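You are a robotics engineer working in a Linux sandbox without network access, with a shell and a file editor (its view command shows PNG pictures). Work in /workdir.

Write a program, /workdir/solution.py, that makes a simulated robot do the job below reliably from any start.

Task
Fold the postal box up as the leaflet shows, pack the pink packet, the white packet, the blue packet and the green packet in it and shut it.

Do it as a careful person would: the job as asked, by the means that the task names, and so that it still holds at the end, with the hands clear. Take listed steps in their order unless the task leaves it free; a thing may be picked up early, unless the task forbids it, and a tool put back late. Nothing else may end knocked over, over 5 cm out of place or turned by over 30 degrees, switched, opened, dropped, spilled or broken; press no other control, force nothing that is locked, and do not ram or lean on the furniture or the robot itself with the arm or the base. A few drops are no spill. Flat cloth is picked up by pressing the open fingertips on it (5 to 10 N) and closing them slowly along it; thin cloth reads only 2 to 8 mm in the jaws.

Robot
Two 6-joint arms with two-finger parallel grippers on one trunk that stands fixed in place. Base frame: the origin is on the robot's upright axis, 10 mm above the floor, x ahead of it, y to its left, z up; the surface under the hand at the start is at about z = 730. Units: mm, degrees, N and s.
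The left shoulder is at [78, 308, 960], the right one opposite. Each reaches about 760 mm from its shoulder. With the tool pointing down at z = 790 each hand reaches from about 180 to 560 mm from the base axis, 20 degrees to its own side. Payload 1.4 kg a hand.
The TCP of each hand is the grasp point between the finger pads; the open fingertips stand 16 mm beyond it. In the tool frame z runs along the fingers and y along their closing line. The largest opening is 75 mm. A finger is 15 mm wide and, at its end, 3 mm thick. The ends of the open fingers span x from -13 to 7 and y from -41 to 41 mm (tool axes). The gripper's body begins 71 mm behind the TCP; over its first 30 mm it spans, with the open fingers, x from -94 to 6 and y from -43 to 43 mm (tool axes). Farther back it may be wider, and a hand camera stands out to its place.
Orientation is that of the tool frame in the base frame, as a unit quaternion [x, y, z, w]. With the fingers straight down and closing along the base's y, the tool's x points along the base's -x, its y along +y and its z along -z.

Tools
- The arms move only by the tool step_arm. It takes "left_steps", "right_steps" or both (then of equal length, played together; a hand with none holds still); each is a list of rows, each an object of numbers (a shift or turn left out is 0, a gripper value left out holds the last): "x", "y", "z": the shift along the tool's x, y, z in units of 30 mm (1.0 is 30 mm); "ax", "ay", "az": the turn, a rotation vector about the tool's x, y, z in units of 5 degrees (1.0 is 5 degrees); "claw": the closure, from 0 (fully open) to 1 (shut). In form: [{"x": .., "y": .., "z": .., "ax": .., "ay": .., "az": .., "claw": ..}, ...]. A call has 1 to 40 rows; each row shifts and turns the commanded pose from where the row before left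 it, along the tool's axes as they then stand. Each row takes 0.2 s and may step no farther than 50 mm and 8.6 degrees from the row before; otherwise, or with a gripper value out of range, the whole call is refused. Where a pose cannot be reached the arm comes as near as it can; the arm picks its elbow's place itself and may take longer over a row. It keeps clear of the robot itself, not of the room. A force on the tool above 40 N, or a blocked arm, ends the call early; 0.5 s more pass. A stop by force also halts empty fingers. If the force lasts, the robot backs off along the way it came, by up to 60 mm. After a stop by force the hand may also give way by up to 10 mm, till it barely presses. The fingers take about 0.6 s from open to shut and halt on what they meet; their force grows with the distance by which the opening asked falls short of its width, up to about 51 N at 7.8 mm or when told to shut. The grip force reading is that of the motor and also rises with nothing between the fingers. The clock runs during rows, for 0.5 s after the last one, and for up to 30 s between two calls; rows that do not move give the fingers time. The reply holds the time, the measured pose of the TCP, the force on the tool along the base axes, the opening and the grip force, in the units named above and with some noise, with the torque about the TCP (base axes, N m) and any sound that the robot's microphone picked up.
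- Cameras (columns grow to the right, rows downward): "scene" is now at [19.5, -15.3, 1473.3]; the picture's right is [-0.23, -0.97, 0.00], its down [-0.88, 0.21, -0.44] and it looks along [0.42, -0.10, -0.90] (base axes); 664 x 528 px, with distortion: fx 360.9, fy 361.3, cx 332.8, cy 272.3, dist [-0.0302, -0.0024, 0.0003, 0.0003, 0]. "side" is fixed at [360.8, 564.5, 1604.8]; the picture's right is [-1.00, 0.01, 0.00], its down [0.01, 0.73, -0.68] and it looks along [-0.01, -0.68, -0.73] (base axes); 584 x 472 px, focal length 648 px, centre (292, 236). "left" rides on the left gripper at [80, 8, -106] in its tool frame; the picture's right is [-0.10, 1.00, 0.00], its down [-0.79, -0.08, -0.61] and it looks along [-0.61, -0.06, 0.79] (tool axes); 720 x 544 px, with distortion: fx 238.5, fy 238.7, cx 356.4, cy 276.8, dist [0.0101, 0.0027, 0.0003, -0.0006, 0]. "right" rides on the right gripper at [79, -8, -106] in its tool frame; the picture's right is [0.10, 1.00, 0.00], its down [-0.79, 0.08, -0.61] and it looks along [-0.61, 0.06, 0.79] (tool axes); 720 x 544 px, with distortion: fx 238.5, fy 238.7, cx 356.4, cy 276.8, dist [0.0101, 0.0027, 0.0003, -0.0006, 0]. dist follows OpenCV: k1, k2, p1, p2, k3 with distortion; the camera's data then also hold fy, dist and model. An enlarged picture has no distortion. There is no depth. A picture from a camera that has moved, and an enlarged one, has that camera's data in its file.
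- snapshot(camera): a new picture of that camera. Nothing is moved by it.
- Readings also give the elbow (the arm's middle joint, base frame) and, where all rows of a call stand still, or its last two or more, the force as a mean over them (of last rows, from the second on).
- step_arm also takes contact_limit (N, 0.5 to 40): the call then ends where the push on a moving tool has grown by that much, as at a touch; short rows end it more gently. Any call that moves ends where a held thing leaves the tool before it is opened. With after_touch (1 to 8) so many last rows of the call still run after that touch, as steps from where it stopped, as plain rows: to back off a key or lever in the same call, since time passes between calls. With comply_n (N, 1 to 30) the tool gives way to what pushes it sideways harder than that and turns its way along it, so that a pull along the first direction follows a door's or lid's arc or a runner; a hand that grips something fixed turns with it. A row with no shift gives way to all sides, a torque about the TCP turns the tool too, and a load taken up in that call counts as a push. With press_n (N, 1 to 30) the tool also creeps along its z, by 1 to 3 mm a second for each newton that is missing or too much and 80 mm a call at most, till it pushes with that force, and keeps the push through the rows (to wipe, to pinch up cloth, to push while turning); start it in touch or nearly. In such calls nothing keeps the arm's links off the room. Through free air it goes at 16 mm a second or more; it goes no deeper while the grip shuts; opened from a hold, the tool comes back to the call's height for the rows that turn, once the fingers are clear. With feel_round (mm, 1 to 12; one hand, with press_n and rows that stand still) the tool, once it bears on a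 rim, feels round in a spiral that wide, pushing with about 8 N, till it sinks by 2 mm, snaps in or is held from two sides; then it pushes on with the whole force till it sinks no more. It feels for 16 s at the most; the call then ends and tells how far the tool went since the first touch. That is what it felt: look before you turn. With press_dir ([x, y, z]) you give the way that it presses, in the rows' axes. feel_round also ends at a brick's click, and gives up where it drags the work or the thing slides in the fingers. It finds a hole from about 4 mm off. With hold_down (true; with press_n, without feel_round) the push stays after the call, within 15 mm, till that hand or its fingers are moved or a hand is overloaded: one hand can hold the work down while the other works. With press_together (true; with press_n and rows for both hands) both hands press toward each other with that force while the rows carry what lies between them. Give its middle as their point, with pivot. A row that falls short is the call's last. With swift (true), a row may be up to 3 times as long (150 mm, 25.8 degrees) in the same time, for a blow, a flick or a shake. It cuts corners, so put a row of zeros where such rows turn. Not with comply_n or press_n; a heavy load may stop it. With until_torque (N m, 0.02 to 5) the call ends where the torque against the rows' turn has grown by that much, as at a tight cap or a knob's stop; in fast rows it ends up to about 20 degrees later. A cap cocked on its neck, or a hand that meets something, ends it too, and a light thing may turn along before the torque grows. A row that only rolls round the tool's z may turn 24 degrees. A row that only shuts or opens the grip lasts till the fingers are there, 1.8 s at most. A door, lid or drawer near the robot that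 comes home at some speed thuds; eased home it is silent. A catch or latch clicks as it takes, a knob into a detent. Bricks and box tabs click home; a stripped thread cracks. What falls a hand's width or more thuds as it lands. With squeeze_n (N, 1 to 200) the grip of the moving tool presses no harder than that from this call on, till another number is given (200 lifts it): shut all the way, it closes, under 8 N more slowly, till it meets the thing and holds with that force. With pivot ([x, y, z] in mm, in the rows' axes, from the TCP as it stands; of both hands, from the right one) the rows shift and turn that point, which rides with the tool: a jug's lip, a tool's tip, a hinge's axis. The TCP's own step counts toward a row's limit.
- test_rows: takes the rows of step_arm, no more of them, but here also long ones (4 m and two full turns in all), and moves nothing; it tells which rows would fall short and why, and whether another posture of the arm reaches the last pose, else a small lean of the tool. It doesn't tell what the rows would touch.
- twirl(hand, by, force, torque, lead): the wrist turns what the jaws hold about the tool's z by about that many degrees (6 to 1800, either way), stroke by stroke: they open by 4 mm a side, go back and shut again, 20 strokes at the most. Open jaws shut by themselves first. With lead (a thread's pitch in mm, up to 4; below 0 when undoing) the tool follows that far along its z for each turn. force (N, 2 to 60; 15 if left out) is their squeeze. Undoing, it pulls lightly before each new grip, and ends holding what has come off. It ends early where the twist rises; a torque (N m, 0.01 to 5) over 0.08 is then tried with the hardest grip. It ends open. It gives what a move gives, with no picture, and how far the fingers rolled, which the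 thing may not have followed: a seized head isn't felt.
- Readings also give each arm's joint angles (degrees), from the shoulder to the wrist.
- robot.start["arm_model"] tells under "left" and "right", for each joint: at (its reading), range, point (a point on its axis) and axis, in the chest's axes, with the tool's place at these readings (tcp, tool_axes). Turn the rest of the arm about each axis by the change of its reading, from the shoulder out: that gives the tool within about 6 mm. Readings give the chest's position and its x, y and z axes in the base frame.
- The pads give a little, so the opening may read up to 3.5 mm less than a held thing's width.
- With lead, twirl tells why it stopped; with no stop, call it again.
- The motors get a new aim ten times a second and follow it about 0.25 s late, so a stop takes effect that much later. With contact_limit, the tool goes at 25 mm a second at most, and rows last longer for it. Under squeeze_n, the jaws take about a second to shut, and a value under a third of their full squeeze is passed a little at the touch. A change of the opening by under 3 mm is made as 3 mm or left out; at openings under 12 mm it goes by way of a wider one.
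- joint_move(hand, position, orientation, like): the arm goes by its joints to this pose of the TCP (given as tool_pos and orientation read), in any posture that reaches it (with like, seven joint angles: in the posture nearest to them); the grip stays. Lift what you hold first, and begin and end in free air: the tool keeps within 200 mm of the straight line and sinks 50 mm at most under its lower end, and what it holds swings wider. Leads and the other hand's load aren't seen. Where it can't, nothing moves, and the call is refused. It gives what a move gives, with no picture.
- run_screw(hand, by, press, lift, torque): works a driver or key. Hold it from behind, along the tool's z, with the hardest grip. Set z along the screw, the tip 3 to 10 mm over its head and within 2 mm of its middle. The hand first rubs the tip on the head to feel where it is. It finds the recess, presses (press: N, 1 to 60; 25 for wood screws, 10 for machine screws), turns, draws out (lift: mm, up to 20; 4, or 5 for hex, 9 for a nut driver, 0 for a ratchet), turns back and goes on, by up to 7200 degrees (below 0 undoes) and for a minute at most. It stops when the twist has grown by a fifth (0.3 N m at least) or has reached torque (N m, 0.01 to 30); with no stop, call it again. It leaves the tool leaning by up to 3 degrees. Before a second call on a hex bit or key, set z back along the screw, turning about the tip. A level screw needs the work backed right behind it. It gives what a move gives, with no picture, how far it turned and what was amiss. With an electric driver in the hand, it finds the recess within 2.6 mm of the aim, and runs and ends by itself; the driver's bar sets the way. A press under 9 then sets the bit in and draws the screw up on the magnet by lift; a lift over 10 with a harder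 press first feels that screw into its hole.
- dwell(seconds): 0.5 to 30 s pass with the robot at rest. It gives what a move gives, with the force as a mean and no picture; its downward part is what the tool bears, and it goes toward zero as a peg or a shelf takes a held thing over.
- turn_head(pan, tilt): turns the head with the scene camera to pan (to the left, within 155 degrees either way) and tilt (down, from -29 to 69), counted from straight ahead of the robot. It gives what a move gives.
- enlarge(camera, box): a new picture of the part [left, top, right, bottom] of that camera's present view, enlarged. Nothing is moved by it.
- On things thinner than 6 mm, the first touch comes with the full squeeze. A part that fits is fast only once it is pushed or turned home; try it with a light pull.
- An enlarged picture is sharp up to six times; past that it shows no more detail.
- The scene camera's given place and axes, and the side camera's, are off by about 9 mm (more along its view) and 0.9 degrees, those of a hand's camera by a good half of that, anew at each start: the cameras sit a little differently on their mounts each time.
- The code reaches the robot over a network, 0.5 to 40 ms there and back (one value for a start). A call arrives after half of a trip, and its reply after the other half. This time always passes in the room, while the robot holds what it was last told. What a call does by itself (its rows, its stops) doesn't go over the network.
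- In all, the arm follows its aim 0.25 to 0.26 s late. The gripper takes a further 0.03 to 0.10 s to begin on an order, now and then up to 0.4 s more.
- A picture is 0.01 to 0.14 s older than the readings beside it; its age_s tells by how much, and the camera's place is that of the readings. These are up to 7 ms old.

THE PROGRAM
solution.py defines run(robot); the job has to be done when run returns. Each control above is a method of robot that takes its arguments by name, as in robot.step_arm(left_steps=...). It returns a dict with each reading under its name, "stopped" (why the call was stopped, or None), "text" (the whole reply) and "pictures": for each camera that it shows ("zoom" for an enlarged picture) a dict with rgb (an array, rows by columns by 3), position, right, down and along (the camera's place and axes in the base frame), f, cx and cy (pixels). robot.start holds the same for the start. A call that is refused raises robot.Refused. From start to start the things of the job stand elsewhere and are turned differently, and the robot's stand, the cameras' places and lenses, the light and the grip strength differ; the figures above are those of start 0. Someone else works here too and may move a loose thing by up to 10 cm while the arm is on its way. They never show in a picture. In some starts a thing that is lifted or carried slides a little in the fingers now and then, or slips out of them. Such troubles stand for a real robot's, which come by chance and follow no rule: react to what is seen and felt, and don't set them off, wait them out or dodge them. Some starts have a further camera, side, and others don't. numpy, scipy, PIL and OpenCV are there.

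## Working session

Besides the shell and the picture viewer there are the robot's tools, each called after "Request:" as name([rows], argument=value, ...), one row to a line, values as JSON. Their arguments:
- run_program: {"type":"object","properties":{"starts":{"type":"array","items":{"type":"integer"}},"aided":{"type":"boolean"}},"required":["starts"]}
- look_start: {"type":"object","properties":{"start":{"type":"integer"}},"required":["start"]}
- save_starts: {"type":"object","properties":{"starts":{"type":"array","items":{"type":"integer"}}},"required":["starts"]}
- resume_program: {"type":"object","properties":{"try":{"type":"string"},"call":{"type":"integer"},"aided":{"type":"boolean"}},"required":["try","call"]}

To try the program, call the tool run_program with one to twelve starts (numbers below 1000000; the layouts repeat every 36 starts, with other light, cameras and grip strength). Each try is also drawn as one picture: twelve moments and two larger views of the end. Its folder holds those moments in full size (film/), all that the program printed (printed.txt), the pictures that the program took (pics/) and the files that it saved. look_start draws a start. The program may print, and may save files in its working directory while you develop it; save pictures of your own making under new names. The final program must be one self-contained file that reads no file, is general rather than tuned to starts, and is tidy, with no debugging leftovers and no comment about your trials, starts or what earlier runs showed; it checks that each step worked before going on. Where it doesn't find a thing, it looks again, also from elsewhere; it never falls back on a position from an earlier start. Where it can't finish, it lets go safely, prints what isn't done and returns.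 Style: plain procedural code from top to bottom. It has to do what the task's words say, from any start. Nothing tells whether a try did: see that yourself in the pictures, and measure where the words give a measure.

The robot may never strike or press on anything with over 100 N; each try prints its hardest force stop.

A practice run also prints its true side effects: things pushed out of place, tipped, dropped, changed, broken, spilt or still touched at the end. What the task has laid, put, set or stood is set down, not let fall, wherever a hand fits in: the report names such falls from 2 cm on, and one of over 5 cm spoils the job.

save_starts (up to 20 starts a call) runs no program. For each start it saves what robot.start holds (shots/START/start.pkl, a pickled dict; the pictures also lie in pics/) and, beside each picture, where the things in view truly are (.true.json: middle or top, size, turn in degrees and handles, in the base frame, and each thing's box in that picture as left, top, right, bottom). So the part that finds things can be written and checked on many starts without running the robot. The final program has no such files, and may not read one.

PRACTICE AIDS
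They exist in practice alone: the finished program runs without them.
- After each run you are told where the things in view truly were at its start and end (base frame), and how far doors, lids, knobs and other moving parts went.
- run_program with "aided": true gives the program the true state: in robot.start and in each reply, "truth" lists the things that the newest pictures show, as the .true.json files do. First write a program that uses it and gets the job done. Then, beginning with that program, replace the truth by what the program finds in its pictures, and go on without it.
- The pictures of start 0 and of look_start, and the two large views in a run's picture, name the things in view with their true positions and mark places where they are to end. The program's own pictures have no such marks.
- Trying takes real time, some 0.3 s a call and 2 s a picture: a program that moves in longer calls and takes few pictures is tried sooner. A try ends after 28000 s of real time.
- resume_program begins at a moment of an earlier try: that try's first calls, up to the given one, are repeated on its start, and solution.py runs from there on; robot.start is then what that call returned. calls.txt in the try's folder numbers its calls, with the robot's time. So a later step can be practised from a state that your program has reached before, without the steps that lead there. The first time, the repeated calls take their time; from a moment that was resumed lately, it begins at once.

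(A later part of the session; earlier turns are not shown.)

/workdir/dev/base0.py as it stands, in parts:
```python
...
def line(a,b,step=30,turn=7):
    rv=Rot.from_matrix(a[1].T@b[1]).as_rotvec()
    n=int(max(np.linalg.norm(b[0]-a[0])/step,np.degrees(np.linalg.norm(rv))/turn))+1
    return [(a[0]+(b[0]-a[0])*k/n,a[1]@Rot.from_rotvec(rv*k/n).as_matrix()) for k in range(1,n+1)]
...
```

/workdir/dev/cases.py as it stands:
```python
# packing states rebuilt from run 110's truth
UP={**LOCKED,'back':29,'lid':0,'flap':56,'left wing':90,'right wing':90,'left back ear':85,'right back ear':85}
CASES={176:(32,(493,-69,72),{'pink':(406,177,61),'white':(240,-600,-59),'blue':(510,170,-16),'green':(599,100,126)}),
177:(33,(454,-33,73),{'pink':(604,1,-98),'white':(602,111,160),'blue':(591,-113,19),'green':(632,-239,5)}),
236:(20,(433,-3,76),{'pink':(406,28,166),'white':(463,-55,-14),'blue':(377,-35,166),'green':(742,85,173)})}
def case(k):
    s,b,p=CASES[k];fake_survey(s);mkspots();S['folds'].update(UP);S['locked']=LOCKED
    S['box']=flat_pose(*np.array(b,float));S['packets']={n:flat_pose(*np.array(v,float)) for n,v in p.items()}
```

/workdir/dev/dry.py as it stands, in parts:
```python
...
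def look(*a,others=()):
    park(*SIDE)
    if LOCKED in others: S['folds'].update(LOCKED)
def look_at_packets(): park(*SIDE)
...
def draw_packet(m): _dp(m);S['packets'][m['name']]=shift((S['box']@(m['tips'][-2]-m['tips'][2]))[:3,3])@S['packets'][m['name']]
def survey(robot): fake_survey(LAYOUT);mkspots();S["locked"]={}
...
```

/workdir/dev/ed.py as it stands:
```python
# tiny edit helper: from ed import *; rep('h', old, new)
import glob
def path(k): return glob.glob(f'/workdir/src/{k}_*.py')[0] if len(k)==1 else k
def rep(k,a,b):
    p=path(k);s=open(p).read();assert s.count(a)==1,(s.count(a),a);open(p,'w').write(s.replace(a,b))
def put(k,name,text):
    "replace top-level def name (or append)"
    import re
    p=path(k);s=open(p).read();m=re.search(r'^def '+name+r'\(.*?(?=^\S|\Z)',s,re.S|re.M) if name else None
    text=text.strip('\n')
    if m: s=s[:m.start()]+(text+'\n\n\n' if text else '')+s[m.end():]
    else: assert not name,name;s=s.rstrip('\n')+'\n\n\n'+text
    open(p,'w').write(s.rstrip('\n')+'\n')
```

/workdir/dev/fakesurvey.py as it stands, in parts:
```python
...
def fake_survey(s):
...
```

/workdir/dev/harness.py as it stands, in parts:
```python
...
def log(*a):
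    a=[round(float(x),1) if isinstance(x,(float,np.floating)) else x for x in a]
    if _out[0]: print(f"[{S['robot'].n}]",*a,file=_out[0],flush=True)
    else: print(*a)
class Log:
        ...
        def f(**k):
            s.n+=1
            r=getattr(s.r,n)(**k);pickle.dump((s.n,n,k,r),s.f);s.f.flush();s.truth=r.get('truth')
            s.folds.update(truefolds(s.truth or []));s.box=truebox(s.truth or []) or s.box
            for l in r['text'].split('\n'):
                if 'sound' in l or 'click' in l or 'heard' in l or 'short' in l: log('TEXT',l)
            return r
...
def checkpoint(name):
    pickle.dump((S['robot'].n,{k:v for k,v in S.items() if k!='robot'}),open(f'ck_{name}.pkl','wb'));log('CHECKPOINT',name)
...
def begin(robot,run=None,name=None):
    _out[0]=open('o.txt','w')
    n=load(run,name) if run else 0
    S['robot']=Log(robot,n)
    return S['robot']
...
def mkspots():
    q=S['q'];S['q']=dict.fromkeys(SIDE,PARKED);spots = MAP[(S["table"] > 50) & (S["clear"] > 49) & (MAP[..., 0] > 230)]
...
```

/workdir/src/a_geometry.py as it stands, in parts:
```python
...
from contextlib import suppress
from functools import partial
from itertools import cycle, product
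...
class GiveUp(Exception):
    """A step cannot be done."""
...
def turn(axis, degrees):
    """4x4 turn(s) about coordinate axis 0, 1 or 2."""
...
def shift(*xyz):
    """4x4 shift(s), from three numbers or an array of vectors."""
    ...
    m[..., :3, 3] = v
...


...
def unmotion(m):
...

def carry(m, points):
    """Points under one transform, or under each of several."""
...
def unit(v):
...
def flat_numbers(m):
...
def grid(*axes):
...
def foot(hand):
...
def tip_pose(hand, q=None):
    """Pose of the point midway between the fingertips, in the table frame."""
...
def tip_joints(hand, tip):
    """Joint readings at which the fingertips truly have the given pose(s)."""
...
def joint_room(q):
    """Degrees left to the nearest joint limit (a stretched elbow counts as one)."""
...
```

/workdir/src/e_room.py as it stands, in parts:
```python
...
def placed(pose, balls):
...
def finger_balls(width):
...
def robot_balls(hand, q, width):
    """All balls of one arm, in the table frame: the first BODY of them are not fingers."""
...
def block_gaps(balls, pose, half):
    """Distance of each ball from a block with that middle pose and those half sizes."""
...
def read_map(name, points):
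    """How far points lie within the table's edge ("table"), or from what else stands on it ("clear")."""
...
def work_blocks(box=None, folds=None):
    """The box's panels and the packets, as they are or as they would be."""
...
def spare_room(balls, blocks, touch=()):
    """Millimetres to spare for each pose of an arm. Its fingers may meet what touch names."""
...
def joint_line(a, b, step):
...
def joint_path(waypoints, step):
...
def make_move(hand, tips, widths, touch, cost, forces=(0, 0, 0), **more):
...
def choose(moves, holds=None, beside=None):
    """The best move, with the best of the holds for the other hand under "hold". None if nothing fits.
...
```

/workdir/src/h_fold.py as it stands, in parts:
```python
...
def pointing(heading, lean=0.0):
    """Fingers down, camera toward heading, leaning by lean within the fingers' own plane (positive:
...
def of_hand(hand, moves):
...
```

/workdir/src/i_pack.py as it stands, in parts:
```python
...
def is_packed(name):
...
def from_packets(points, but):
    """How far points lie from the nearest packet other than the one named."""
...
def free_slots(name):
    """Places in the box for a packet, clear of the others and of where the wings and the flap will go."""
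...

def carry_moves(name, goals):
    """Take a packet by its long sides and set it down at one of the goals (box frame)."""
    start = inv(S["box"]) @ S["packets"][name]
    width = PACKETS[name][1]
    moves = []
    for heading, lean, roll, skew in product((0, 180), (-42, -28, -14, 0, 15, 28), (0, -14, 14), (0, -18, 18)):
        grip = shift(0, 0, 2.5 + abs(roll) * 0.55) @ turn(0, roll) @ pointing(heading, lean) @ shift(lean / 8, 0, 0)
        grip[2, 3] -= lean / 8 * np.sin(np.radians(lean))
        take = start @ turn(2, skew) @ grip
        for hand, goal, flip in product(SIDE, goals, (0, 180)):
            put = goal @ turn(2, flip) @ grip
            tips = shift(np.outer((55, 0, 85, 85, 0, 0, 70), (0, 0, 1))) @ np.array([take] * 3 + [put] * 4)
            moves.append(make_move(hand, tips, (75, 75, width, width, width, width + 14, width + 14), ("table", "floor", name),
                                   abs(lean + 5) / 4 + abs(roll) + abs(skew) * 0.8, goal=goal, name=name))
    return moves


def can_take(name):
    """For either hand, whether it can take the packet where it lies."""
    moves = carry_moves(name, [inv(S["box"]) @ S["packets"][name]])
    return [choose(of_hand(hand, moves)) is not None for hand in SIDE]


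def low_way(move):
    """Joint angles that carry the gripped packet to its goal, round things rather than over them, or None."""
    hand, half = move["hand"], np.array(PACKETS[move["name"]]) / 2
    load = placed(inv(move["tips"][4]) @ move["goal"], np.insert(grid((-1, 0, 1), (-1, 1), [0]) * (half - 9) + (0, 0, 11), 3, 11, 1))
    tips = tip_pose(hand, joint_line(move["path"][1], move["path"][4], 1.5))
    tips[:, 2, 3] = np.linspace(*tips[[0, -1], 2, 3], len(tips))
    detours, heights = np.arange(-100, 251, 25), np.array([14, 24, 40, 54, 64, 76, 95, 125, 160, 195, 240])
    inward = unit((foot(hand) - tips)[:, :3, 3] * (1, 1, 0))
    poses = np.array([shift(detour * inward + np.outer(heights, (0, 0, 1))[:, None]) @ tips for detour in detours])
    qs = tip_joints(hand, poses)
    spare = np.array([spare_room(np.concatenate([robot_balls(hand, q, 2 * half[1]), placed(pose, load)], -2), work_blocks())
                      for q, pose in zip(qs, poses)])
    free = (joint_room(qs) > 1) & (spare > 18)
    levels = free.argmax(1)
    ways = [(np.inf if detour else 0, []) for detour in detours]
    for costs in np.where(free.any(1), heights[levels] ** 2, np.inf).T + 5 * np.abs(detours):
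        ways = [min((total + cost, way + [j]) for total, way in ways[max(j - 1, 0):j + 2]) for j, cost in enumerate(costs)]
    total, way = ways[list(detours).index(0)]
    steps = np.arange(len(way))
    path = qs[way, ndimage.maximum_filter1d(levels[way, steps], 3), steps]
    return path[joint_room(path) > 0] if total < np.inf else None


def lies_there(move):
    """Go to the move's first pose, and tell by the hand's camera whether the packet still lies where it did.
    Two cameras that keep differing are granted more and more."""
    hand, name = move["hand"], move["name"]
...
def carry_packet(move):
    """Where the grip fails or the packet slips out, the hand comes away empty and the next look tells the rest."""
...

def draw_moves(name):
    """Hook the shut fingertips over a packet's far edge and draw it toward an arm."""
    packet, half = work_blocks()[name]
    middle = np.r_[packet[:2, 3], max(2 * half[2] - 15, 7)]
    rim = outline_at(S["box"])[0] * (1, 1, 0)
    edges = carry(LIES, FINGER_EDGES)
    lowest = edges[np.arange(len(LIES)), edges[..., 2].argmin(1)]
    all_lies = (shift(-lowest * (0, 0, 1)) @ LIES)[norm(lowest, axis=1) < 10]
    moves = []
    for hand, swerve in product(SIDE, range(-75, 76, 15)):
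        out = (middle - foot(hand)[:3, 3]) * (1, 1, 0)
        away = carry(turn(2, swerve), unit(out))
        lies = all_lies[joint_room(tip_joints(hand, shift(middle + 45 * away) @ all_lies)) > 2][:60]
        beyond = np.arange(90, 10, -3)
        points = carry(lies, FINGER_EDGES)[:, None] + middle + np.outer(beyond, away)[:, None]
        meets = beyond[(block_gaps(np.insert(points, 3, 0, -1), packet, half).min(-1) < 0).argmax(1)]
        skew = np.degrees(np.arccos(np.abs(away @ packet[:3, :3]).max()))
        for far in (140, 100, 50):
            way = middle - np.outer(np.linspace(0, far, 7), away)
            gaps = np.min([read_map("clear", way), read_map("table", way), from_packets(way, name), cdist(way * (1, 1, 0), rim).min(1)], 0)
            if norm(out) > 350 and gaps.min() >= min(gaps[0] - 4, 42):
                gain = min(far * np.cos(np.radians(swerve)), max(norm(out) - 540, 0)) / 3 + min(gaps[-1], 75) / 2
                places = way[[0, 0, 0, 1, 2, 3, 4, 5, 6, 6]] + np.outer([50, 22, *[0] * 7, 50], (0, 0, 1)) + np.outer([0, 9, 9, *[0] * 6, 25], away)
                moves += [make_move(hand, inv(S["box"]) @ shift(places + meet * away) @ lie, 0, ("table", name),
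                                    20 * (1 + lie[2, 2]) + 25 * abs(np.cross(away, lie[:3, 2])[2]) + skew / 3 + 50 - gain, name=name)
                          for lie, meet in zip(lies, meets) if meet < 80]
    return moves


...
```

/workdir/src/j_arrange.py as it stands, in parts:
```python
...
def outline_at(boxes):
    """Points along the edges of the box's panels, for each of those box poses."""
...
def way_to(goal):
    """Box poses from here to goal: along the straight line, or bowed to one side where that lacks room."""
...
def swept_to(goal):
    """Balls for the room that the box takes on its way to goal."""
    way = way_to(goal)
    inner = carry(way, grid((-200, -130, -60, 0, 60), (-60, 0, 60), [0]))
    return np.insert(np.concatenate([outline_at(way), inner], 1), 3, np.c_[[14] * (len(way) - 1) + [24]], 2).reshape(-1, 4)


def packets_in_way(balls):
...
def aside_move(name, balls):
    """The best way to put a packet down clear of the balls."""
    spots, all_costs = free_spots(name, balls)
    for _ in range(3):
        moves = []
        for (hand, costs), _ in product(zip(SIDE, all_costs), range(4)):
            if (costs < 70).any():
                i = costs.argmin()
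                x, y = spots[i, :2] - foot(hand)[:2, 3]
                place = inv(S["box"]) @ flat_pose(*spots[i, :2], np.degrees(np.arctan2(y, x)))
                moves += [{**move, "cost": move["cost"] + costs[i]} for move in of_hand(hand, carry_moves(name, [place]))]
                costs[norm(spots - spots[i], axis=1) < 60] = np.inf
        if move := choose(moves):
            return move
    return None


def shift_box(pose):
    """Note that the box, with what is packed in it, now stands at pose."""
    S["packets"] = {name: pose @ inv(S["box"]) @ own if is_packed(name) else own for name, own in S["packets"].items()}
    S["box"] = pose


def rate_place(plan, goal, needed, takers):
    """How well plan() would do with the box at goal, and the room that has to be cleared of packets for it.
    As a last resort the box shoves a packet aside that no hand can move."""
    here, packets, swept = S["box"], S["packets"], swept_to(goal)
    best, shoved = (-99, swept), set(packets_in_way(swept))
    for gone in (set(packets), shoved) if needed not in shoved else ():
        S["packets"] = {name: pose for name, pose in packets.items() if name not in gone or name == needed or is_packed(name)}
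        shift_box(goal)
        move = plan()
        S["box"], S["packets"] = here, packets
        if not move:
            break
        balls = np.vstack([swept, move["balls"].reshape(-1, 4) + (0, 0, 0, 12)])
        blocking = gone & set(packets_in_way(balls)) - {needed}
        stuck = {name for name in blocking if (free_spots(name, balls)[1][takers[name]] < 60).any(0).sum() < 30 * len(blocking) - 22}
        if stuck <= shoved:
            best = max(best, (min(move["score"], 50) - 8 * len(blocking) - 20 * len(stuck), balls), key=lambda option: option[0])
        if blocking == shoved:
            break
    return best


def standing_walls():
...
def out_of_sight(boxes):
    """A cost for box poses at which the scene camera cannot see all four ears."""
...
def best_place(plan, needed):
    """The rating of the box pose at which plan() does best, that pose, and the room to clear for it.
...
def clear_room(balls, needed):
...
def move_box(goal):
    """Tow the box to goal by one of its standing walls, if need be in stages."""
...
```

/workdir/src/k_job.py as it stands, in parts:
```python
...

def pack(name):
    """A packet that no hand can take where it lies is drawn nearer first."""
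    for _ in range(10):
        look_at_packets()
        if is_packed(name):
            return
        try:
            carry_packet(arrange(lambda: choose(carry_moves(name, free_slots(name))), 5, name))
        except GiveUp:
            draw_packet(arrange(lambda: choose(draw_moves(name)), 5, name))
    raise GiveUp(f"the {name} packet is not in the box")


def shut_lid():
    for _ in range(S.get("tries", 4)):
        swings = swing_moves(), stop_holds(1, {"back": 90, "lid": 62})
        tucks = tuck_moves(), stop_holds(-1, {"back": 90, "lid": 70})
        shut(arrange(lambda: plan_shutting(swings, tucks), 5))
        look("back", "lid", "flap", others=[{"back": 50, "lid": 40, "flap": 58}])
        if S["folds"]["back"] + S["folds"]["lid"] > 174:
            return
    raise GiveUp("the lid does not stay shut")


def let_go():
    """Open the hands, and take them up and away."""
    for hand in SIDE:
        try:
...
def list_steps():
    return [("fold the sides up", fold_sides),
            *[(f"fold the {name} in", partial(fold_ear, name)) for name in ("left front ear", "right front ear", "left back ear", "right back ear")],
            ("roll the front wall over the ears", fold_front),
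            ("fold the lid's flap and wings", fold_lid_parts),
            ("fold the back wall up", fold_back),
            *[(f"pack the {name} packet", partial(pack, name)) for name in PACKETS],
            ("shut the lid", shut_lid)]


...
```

View /tmp/a.png

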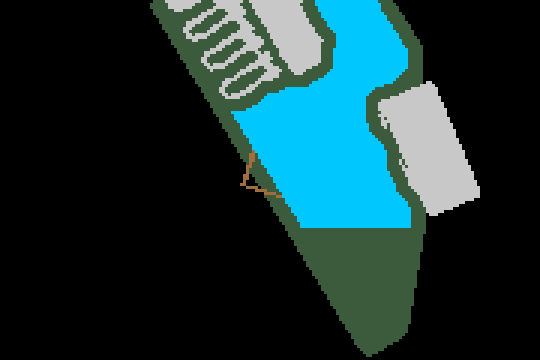

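```bash
cd /workdir/dev && cat > e_.py <<'E'
from ed import *
rep('a','from functools import partial','from functools import cache, partial')
put('i','carry_moves','''@cache
def packet_grips(name, offs):
    """Ways to take a packet by its long sides, cheapest first: the fingertips' poses on it as they come down and once
    the jaws have squared it, and the costs. To reach farther, a leaning hand may take it offs mm from its middle."""
    half, grips = np.array(PACKETS[name]) / 2, []
    stances = [*product((-28, -14, 0, 15, 28), [0]), *product((-42, -48), offs)]
    for heading, (lean, off), roll, skew in product((0, 180), stances, (0, -12, 12), (0, -18, 18, -34, 34)):
        middle = turn(2, heading) @ shift(off, 0, 2.5 + max(0.55 * abs(roll), -42 - lean))
        lie = shift(lean / 10, 0, 0) @ turn(0, roll) @ pointing(0, lean)
        takes = shift(grid([0], np.arange(-10, 11), [0])) @ middle @ turn(2, skew) @ lie
        gaps = block_gaps(placed(takes, finger_balls(75)), shift(0, 0, half[2]), half).min(1)
        if gaps.max() > 5 and off + abs(skew) / 3 < 30:
            cost = abs(lean + 5) / 4 + abs(roll) * 13 / half[2] + 0.6 * abs(skew) + off + 2 * max(12 - gaps.max(), 0)
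            grips.append((takes[gaps.argmax()], middle @ lie, cost))
    return [np.array(column) for column in zip(*sorted(grips, key=lambda grip: grip[2]))]


def carry_moves(name, goals, offs=(0, 14, 23), hands=tuple(SIDE)):
    """Take a packet and set it down at one of the goals (box frame)."""
    takes, grips, costs = packet_grips(name, offs)
    start, width = inv(S["box"]) @ S["packets"][name], PACKETS[name][1]
    lifts = shift(np.outer((50, 0, 45, 70, 0, 0, 70), (0, 0, 1)))
    return [make_move(hand, lifts @ np.array([start @ takes[i]] * 3 + [goal @ flip @ grips[i]] * 4),
                      (75, 75, width, width, width, width + 14, width + 14), ("table", "floor", name), costs[i], goal=goal, name=name)
            for hand in hands for i in np.flatnonzero(joint_room(tip_joints(hand, S["packets"][name] @ takes)) > 2)[:70]
            for goal, flip in product(goals, turn(2, (0, 180)))]


def take_moves(name):
    return carry_moves(name, [inv(S["box"]) @ S["packets"][name]])
''')
put('i','can_take','''def can_take(name):
    """For either hand, whether it can take the packet where it lies."""
    moves = take_moves(name)
    return [choose(of_hand(hand, moves)) is not None for hand in SIDE]
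''')
put('i','low_way','''def low_way(move):
    """Joint angles that carry the gripped packet to its goal, round things rather than over them, or None.
    The way runs through a grid of detours, heights and steps along the direct line. The raised lid gets a wide berth."""
    hand, half = move["hand"], np.array(PACKETS[move["name"]]) / 2
    load = placed(inv(move["tips"][4]) @ move["goal"], np.insert(grid((-1, -0.3, 0.3, 1), (-1, 0, 1), [0]) * (half - 9) + (0, 0, 11), 3, 11, 1))
    tips = tip_pose(hand, joint_line(move["path"][1], move["path"][4], 1.8))
    tips[:, 2, 3] = np.linspace(*tips[[0, -1], 2, 3], len(tips))
    detours, heights = np.arange(-100, 261, 20), np.array([14, 28, 44, 62, 76, 95, 120, 150, 180, 210, 240])
    inward = unit((foot(hand) - tips)[:, :3, 3] * (1, 1, 0))
    poses = np.array([shift(detour * inward + np.outer(heights, (0, 0, 1))[:, None]) @ tips for detour in detours])
    qs = tip_joints(hand, poses)
    blocks = {name: (pose, size + 20 * (pose[2, 3] > 58)) for name, (pose, size) in work_blocks().items()}
    spare = np.array([spare_room(np.concatenate([robot_balls(hand, q, 2 * half[1]), placed(pose, load)], -2), blocks)
                      for q, pose in zip(qs, poses)])
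    direct = list(detours).index(0)
    spare[direct, :4, [0, -1]] = np.maximum(spare[direct, :4, [0, -1]], 15)
    costs = np.where((joint_room(qs) > 0) & (spare > 3), 500 + np.c_[heights] ** 2 + 100 * np.maximum(25 - spare, 0) ** 2, 1e9)
    totals, beside = np.full(costs.shape, 1e9), ndimage.generate_binary_structure(3, 1)
    totals[direct, 0, -1] = 0
    for _ in range(3 * sum(costs.shape)):
        totals = np.minimum(totals, costs + ndimage.minimum_filter(totals, footprint=beside))
    way = [(direct, 0, 0)]
    while 0 < totals[way[-1]] < 1e9:
        way.append(min(map(tuple, np.clip(np.argwhere(beside) + way[-1], 1, costs.shape) - 1), key=totals.item))
    return qs[tuple(np.transpose(way))] if len(way) > 1 else None
''')
put('i','draw_moves','''def first_contacts(packet, half, tips, way):
    """How far the shut fingers go along way from each of those poses until they meet the packet,
    and by how much their push then misses its middle."""
    points, way = carry(inv(packet) @ tips, FINGER_EDGES), way @ packet[:3, :3]
    bounds = np.array([-half - points, half - points]) / (way + 1e-9)
    enter, leave = bounds.min(0).max(-1), bounds.max(0).min(-1)
    enter[enter > leave] = np.inf
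    return enter.min(1), np.abs(np.cross(points[np.arange(len(tips)), enter.argmin(1)], way)[:, 2])


def draw_moves(name):
    """Hook the shut fingertips over a packet's far edge and draw it toward an arm."""
    packet, half = work_blocks()[name]
    middle = np.r_[packet[:2, 3], max(2 * half[2] - 15, 7)]
    rim = outline_at(S["box"])[0] * (1, 1, 0)
    edges = carry(LIES, FINGER_EDGES)
    lowest = edges[np.arange(len(LIES)), edges[..., 2].argmin(1)]
    lies = (shift(-lowest * (0, 0, 1)) @ LIES)[norm(lowest, axis=1) < 10]
    moves = []
    for hand, swerve in product(SIDE, range(-75, 76, 15)):
        out = (middle - foot(hand)[:3, 3]) * (1, 1, 0)
        away = carry(turn(2, swerve), unit(out))
        face = max(np.vstack([packet[:3, :2].T, -packet[:3, :2].T]), key=away.dot)
        tips = np.vstack([shift(middle + np.cross(away, (0, 0, aside))) @ lies for aside in (0, -10, 10, -20, 20)])
        tips = tips[joint_room(tip_joints(hand, shift(25 * away) @ tips)) > 2][:300]
        meets, misses = first_contacts(packet, half, tips, -away)
        tips, meets, misses = (values[np.isfinite(meets) & (misses < 12)] for values in (tips, meets, misses))
        costs = 20 * (1 + tips[:, 2, 2]) + 15 * np.abs(np.cross(away, tips[:, :3, 2])[:, 2]) + 1.5 * misses + 20 * norm(face - away)
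        for far in (90, 50):
            way = middle - np.outer(np.linspace(0, far, 7), away)
            gaps = np.min([read_map("clear", way), read_map("table", way), from_packets(way, name), cdist(way * (1, 1, 0), rim).min(1)], 0)
            if norm(out) > 350 and gaps.min() >= min(gaps[0] - 4, 42):
                gain = min(far * unit(out) @ unit(face + away), max(norm(out) - 540, 0)) / 2 + min(gaps[-1], 75) / 2
                steps = way[[0, 0, 0, 1, 2, 3, 4, 5, 6, 6]] - middle + np.outer([50, 22, *[0] * 7, 50], (0, 0, 1)) + np.outer([0, 9, 9, *[0] * 6, 25], away)
                moves += [make_move(hand, inv(S["box"]) @ shift(steps - meet * away) @ tip, 0, ("table", name), cost + 50 - gain, name=name)
                          for tip, meet, cost in zip(tips, meets, costs)]
    return moves
''')
rep('j','''    way = way_to(goal)
    inner = carry(way, grid((-200, -130, -60, 0, 60), (-60, 0, 60), [0]))
    return np.insert(np.concatenate([outline_at(way), inner], 1), 3, np.c_[[14] * (len(way) - 1) + [24]], 2).reshape(-1, 4)
''','''    way = way_to(goal)[1:]
    inner = carry(way, grid((-200, -130, -60, 0, 60), (-60, 0, 60), [0]))
    radii = np.r_[np.minimum(7 * np.arange(1, len(way)), 14), 24]
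    return np.insert(np.concatenate([outline_at(way), inner], 1), 3, np.c_[radii], 2).reshape(-1, 4)
''')
rep('j','''of_hand(hand, carry_moves(name, [place]))]''','''carry_moves(name, [place], hands=[hand])]''')
rep('j','''    best, shoved = (-99, swept), set(packets_in_way(swept))
    for gone in (set(packets), shoved) if needed not in shoved else ():''','''    best, shoved = (-99, swept), set(packets_in_way(swept)) - {needed}
    for gone in () if needed in packets_in_way(swept - (0, 0, 0, 12)) else (set(packets), shoved):''')
put('k','pack','''def pack(name):
    """A packet that cannot be carried into the box from where it lies is laid elsewhere first, or drawn nearer if no hand can take it."""
    for _ in range(12):
        look("back")
        look_at_packets()
        if is_packed(name):
            return
        if move := try_arrange(lambda: choose(carry_moves(name, free_slots(name), (0,))), 5, name):
            carry_packet(move)
        elif move := try_arrange(lambda: choose(take_moves(name)), -45, name) and fetch_move(name):
            log("fetch", name, flat_numbers(S["packets"][name]), move["hand"], flat_numbers(S["box"] @ move["goal"]), round(move["score"]))
            carry_packet(move)
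        elif move := try_arrange(lambda: choose(draw_moves(name)), 5, name):
            draw_packet(move)
        else:
            return


def pack_all():
    """A packet that cannot be got at waits until the others are out of its way."""
    for _ in range(3):
        for name in PACKETS:
            if not is_packed(name):
                pack(name)
    if left := [name for name in PACKETS if not is_packed(name)]:
        raise GiveUp(f"no hand gets the {' or the '.join(left)} packet into the box")
''')
rep('k','''            *[(f"pack the {name} packet", partial(pack, name)) for name in PACKETS],
''','''            ("pack the packets", pack_all),
''')
put('j','arrange','''def try_arrange(plan, fair=25, needed=None):
    """The move that plan() chooses, if any. Where it finds none that rates fair, the box is first given a better place,
    and packets other than the one needed are set aside."""
    move = plan()
    for _ in range(3):
        if move and move["score"] - out_of_sight(S["box"]) * (len(standing_walls()) > 1) > fair:
            break
        rating, goal, room = best_place(plan, needed)
        if rating < (move["score"] - 6 if move else min(fair - 40, -50)):
            break
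        clear_room(room, needed)
        move_box(goal)
        move, fair = plan(), min(fair, rating - 10)
    return move


def arrange(plan, fair=25):
    if move := try_arrange(plan, fair):
        return move
    raise GiveUp("the arms find no room for the next step")
''')
rep('j','''def shift_box(pose):''','''def fetch_move(name):
    """The best way to lay a packet somewhere else beside the box."""
    return aside_move(name, np.vstack([swept_to(S["box"]), S["packets"][name][:, 3]]))


def shift_box(pose):''')
E
python3 e_.py; cat > q_.py <<'E'
from t_pk import *
exec(open('fakesurvey.py').read());exec(open('cases.py').read())
print([len(packet_grips(n,(0,14,23))[0]) for n in PACKETS])
case(176);t=time.time()
m=choose(carry_moves('white',free_slots('white')));print(m['hand'],m['score'],flat_numbers(m['goal']));S['packets'].pop('white');w=low_way(m)
p=joint_path([m['path'][1],*w],.5);sp=spare_room(robot_balls('right',p,42),work_blocks())
print(carry(inv(S['box']),tip_pose('right',w)[:,:3,3]).round().astype(int).T[:,::4]);print(sp[30:].min(),len(w),time.time()-t)
case(177);print(can_take('pink'));t=time.time();best_place(lambda: choose(carry_moves('pink', free_slots('pink'), (0,))),'pink');print(time.time()-t)
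case(236);print(can_take('green'));m=fetch_move('green');print(m and (m['score'],flat_numbers(S['box']@m['goal'])));t=time.time();m=choose(draw_moves('green'));print(m and (m['score'],(S['box']@m['tips'][[3,8]])[:,:3,3]),time.time()-t)
for s,n in ((16,'pink'),(11,'green'),(23,'pink'),(31,'green'),(19,'pink'),(5,'green'),(4,'green'),(17,'green'),(26,'green'),(20,'green')):
    S.clear();fake_survey(s);mkspots();m=choose(take_moves(n));f=fetch_move(n);d=choose(draw_moves(n))
    print(s,m and round(m['score']),f and (round(f['score']),flat_numbers(S['box']@f['goal']).round()),d and (round(d['score']),(S['box']@(d['tips'][8]-d['tips'][3]))[:2,3].round()))
E
python3 q_.py
```

```text
[206, 254, 198, 218]
right 57.75 [24. 44. 90.]
[[-588 -559 -524 -484 -440 -410 -410 -377 -353 -318 -269 -231 -193 -156 -119  -83  -59  -22   24]
 [  71   35    2  -26  -50  -20  -20  -31  -37  -43  -45  -42  -36  -26  -12  -16   -2   -1   37]
 [  18   18   18   18   18   18   80   99  154  184  184  154  124   99   80   66   32   18   18]]
37.18541085572167 73 2.0599513053894043
[False, False]
place [410. -90. 102.] 11.2 70 overhang -10.0
3.995262861251831
[False, False]
None
(np.float64(20.300466366087043), array([[760.9, 106.1,  17.7],
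       [694.4,  71.5,  17.7]])) 0.13636326789855957
16 None None (4, array([ 19., -73.]))
11 None None (54, array([-59., -47.]))
23 30 (12, array([570.,  70., -24.])) (38, array([ -4., -75.]))
31 None (-41, array([330.,  90.,  55.])) (34, array([12., 74.]))
19 7 (-23, array([ 700., -170.,   11.])) (14, array([-20.,  37.]))
5 None (-41, array([430., 120.,  49.])) (24, array([ -9., -74.]))
4 -4 (-13, array([ 300., -650.,  -56.])) (30, array([-74.,  14.]))
17 -10 (-45, array([580., -20., -32.])) (18, array([-25., -33.]))
26 None None (4, array([10., 74.]))
20 None None (7, array([ 3., 75.]))
```

```bash
cd /workdir/dev && cat > e_.py <<'E'
from ed import *
rep('i','*product((-42, -48), offs)]','*product((-42, -48, -52), offs)]')
rep('i','''        if gaps.max() > 5 and off + abs(skew) / 3 < 30:
            cost = abs(lean + 5) / 4 + abs(roll) * 13 / half[2]''','''        if gaps.max() > 5 and off + abs(skew) / 3 < 31 and middle[2, 3] < half[2]:
            cost = abs(lean + 5) / 4 + abs(roll) * 13 / half[2]''')
rep('i','offs=(0, 14, 23)','offs=(0, 14, 24)')
put('i','take_moves','''def take_moves(name):
    return [make_move(move["hand"], move["tips"][:3], 75, move["touch"], move["cost"]) for move in carry_moves(name, [EYE])[::2]]
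''')
rep('i','np.outer((50, 0, 45, 70, 0, 0, 70), (0, 0, 1))','np.outer((45, 0, 14, 70, 0, 0, 70), (0, 0, 1))')
E
python3 e_.py; sed -i '/^case(17/d;/^m=choose(carry/d;/^p=joint/d;/^print(carry/d' q_.py; python3 q_.py; cat > ../solution.py <<'E'
exec(open('/workdir/dev/harness.py').read())
def run(robot):
    robot=begin(robot)
    try:
        survey(robot);checkpoint('cal')
        far=lambda n:min(norm((S['packets'][n]-foot(h))[:2,3]) for h in SIDE)
        for name in sorted(PACKETS,key=far)[-2:]:
            for k in range(9):
                look_at_packets();log('at',name,flat_numbers(S['packets'][name]),far(name))
                if far(name)<625 and any(can_take(name)): break
                if move := try_arrange(lambda: choose(take_moves(name)), -45, name) and fetch_move(name):
                    log("fetch", move["hand"], flat_numbers(S["box"] @ move["goal"]), round(move["score"]),unmotion(inv(S['packets'][name])@S['box']@move['tips'][1])[:3])
                    carry_packet(move)
                elif move := try_arrange(lambda: choose(draw_moves(name)), 5, name): draw_packet(move)
                else: log('NOTHING');break
    except GiveUp as e: log('GIVEUP',e)
    checkpoint('end')
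E
```

```text
[264, 254, 198, 284]
[True, False]
(np.float64(-10.665745232681912), array([610. , 230. ,  -7.3]))
(np.float64(20.300466366087043), array([[760.9, 106.1,  17.7],
       [694.4,  71.5,  17.7]])) 0.12752962112426758
16 -52 (-78, array([410., 100.,  49.])) (4, array([ 19., -73.]))
11 -35 (-41, array([610., 320.,   2.])) (54, array([-59., -47.]))
23 35 (13, array([570.,  70., -24.])) (38, array([ -4., -75.]))
31 1 (-27, array([330.,  90.,  55.])) (34, array([12., 74.]))
19 11 (-24, array([ 700., -170.,   11.])) (14, array([-20.,  37.]))
5 -10 (-38, array([370., 110.,  53.])) (24, array([ -9., -74.]))
4 2 (-12, array([ 280., -710.,  -62.])) (30, array([-74.,  14.]))
17 1 (-37, array([580., -20., -32.])) (18, array([-25., -33.]))
26 None None (4, array([10., 74.]))
20 -15 None (7, array([ 3., 75.]))
```

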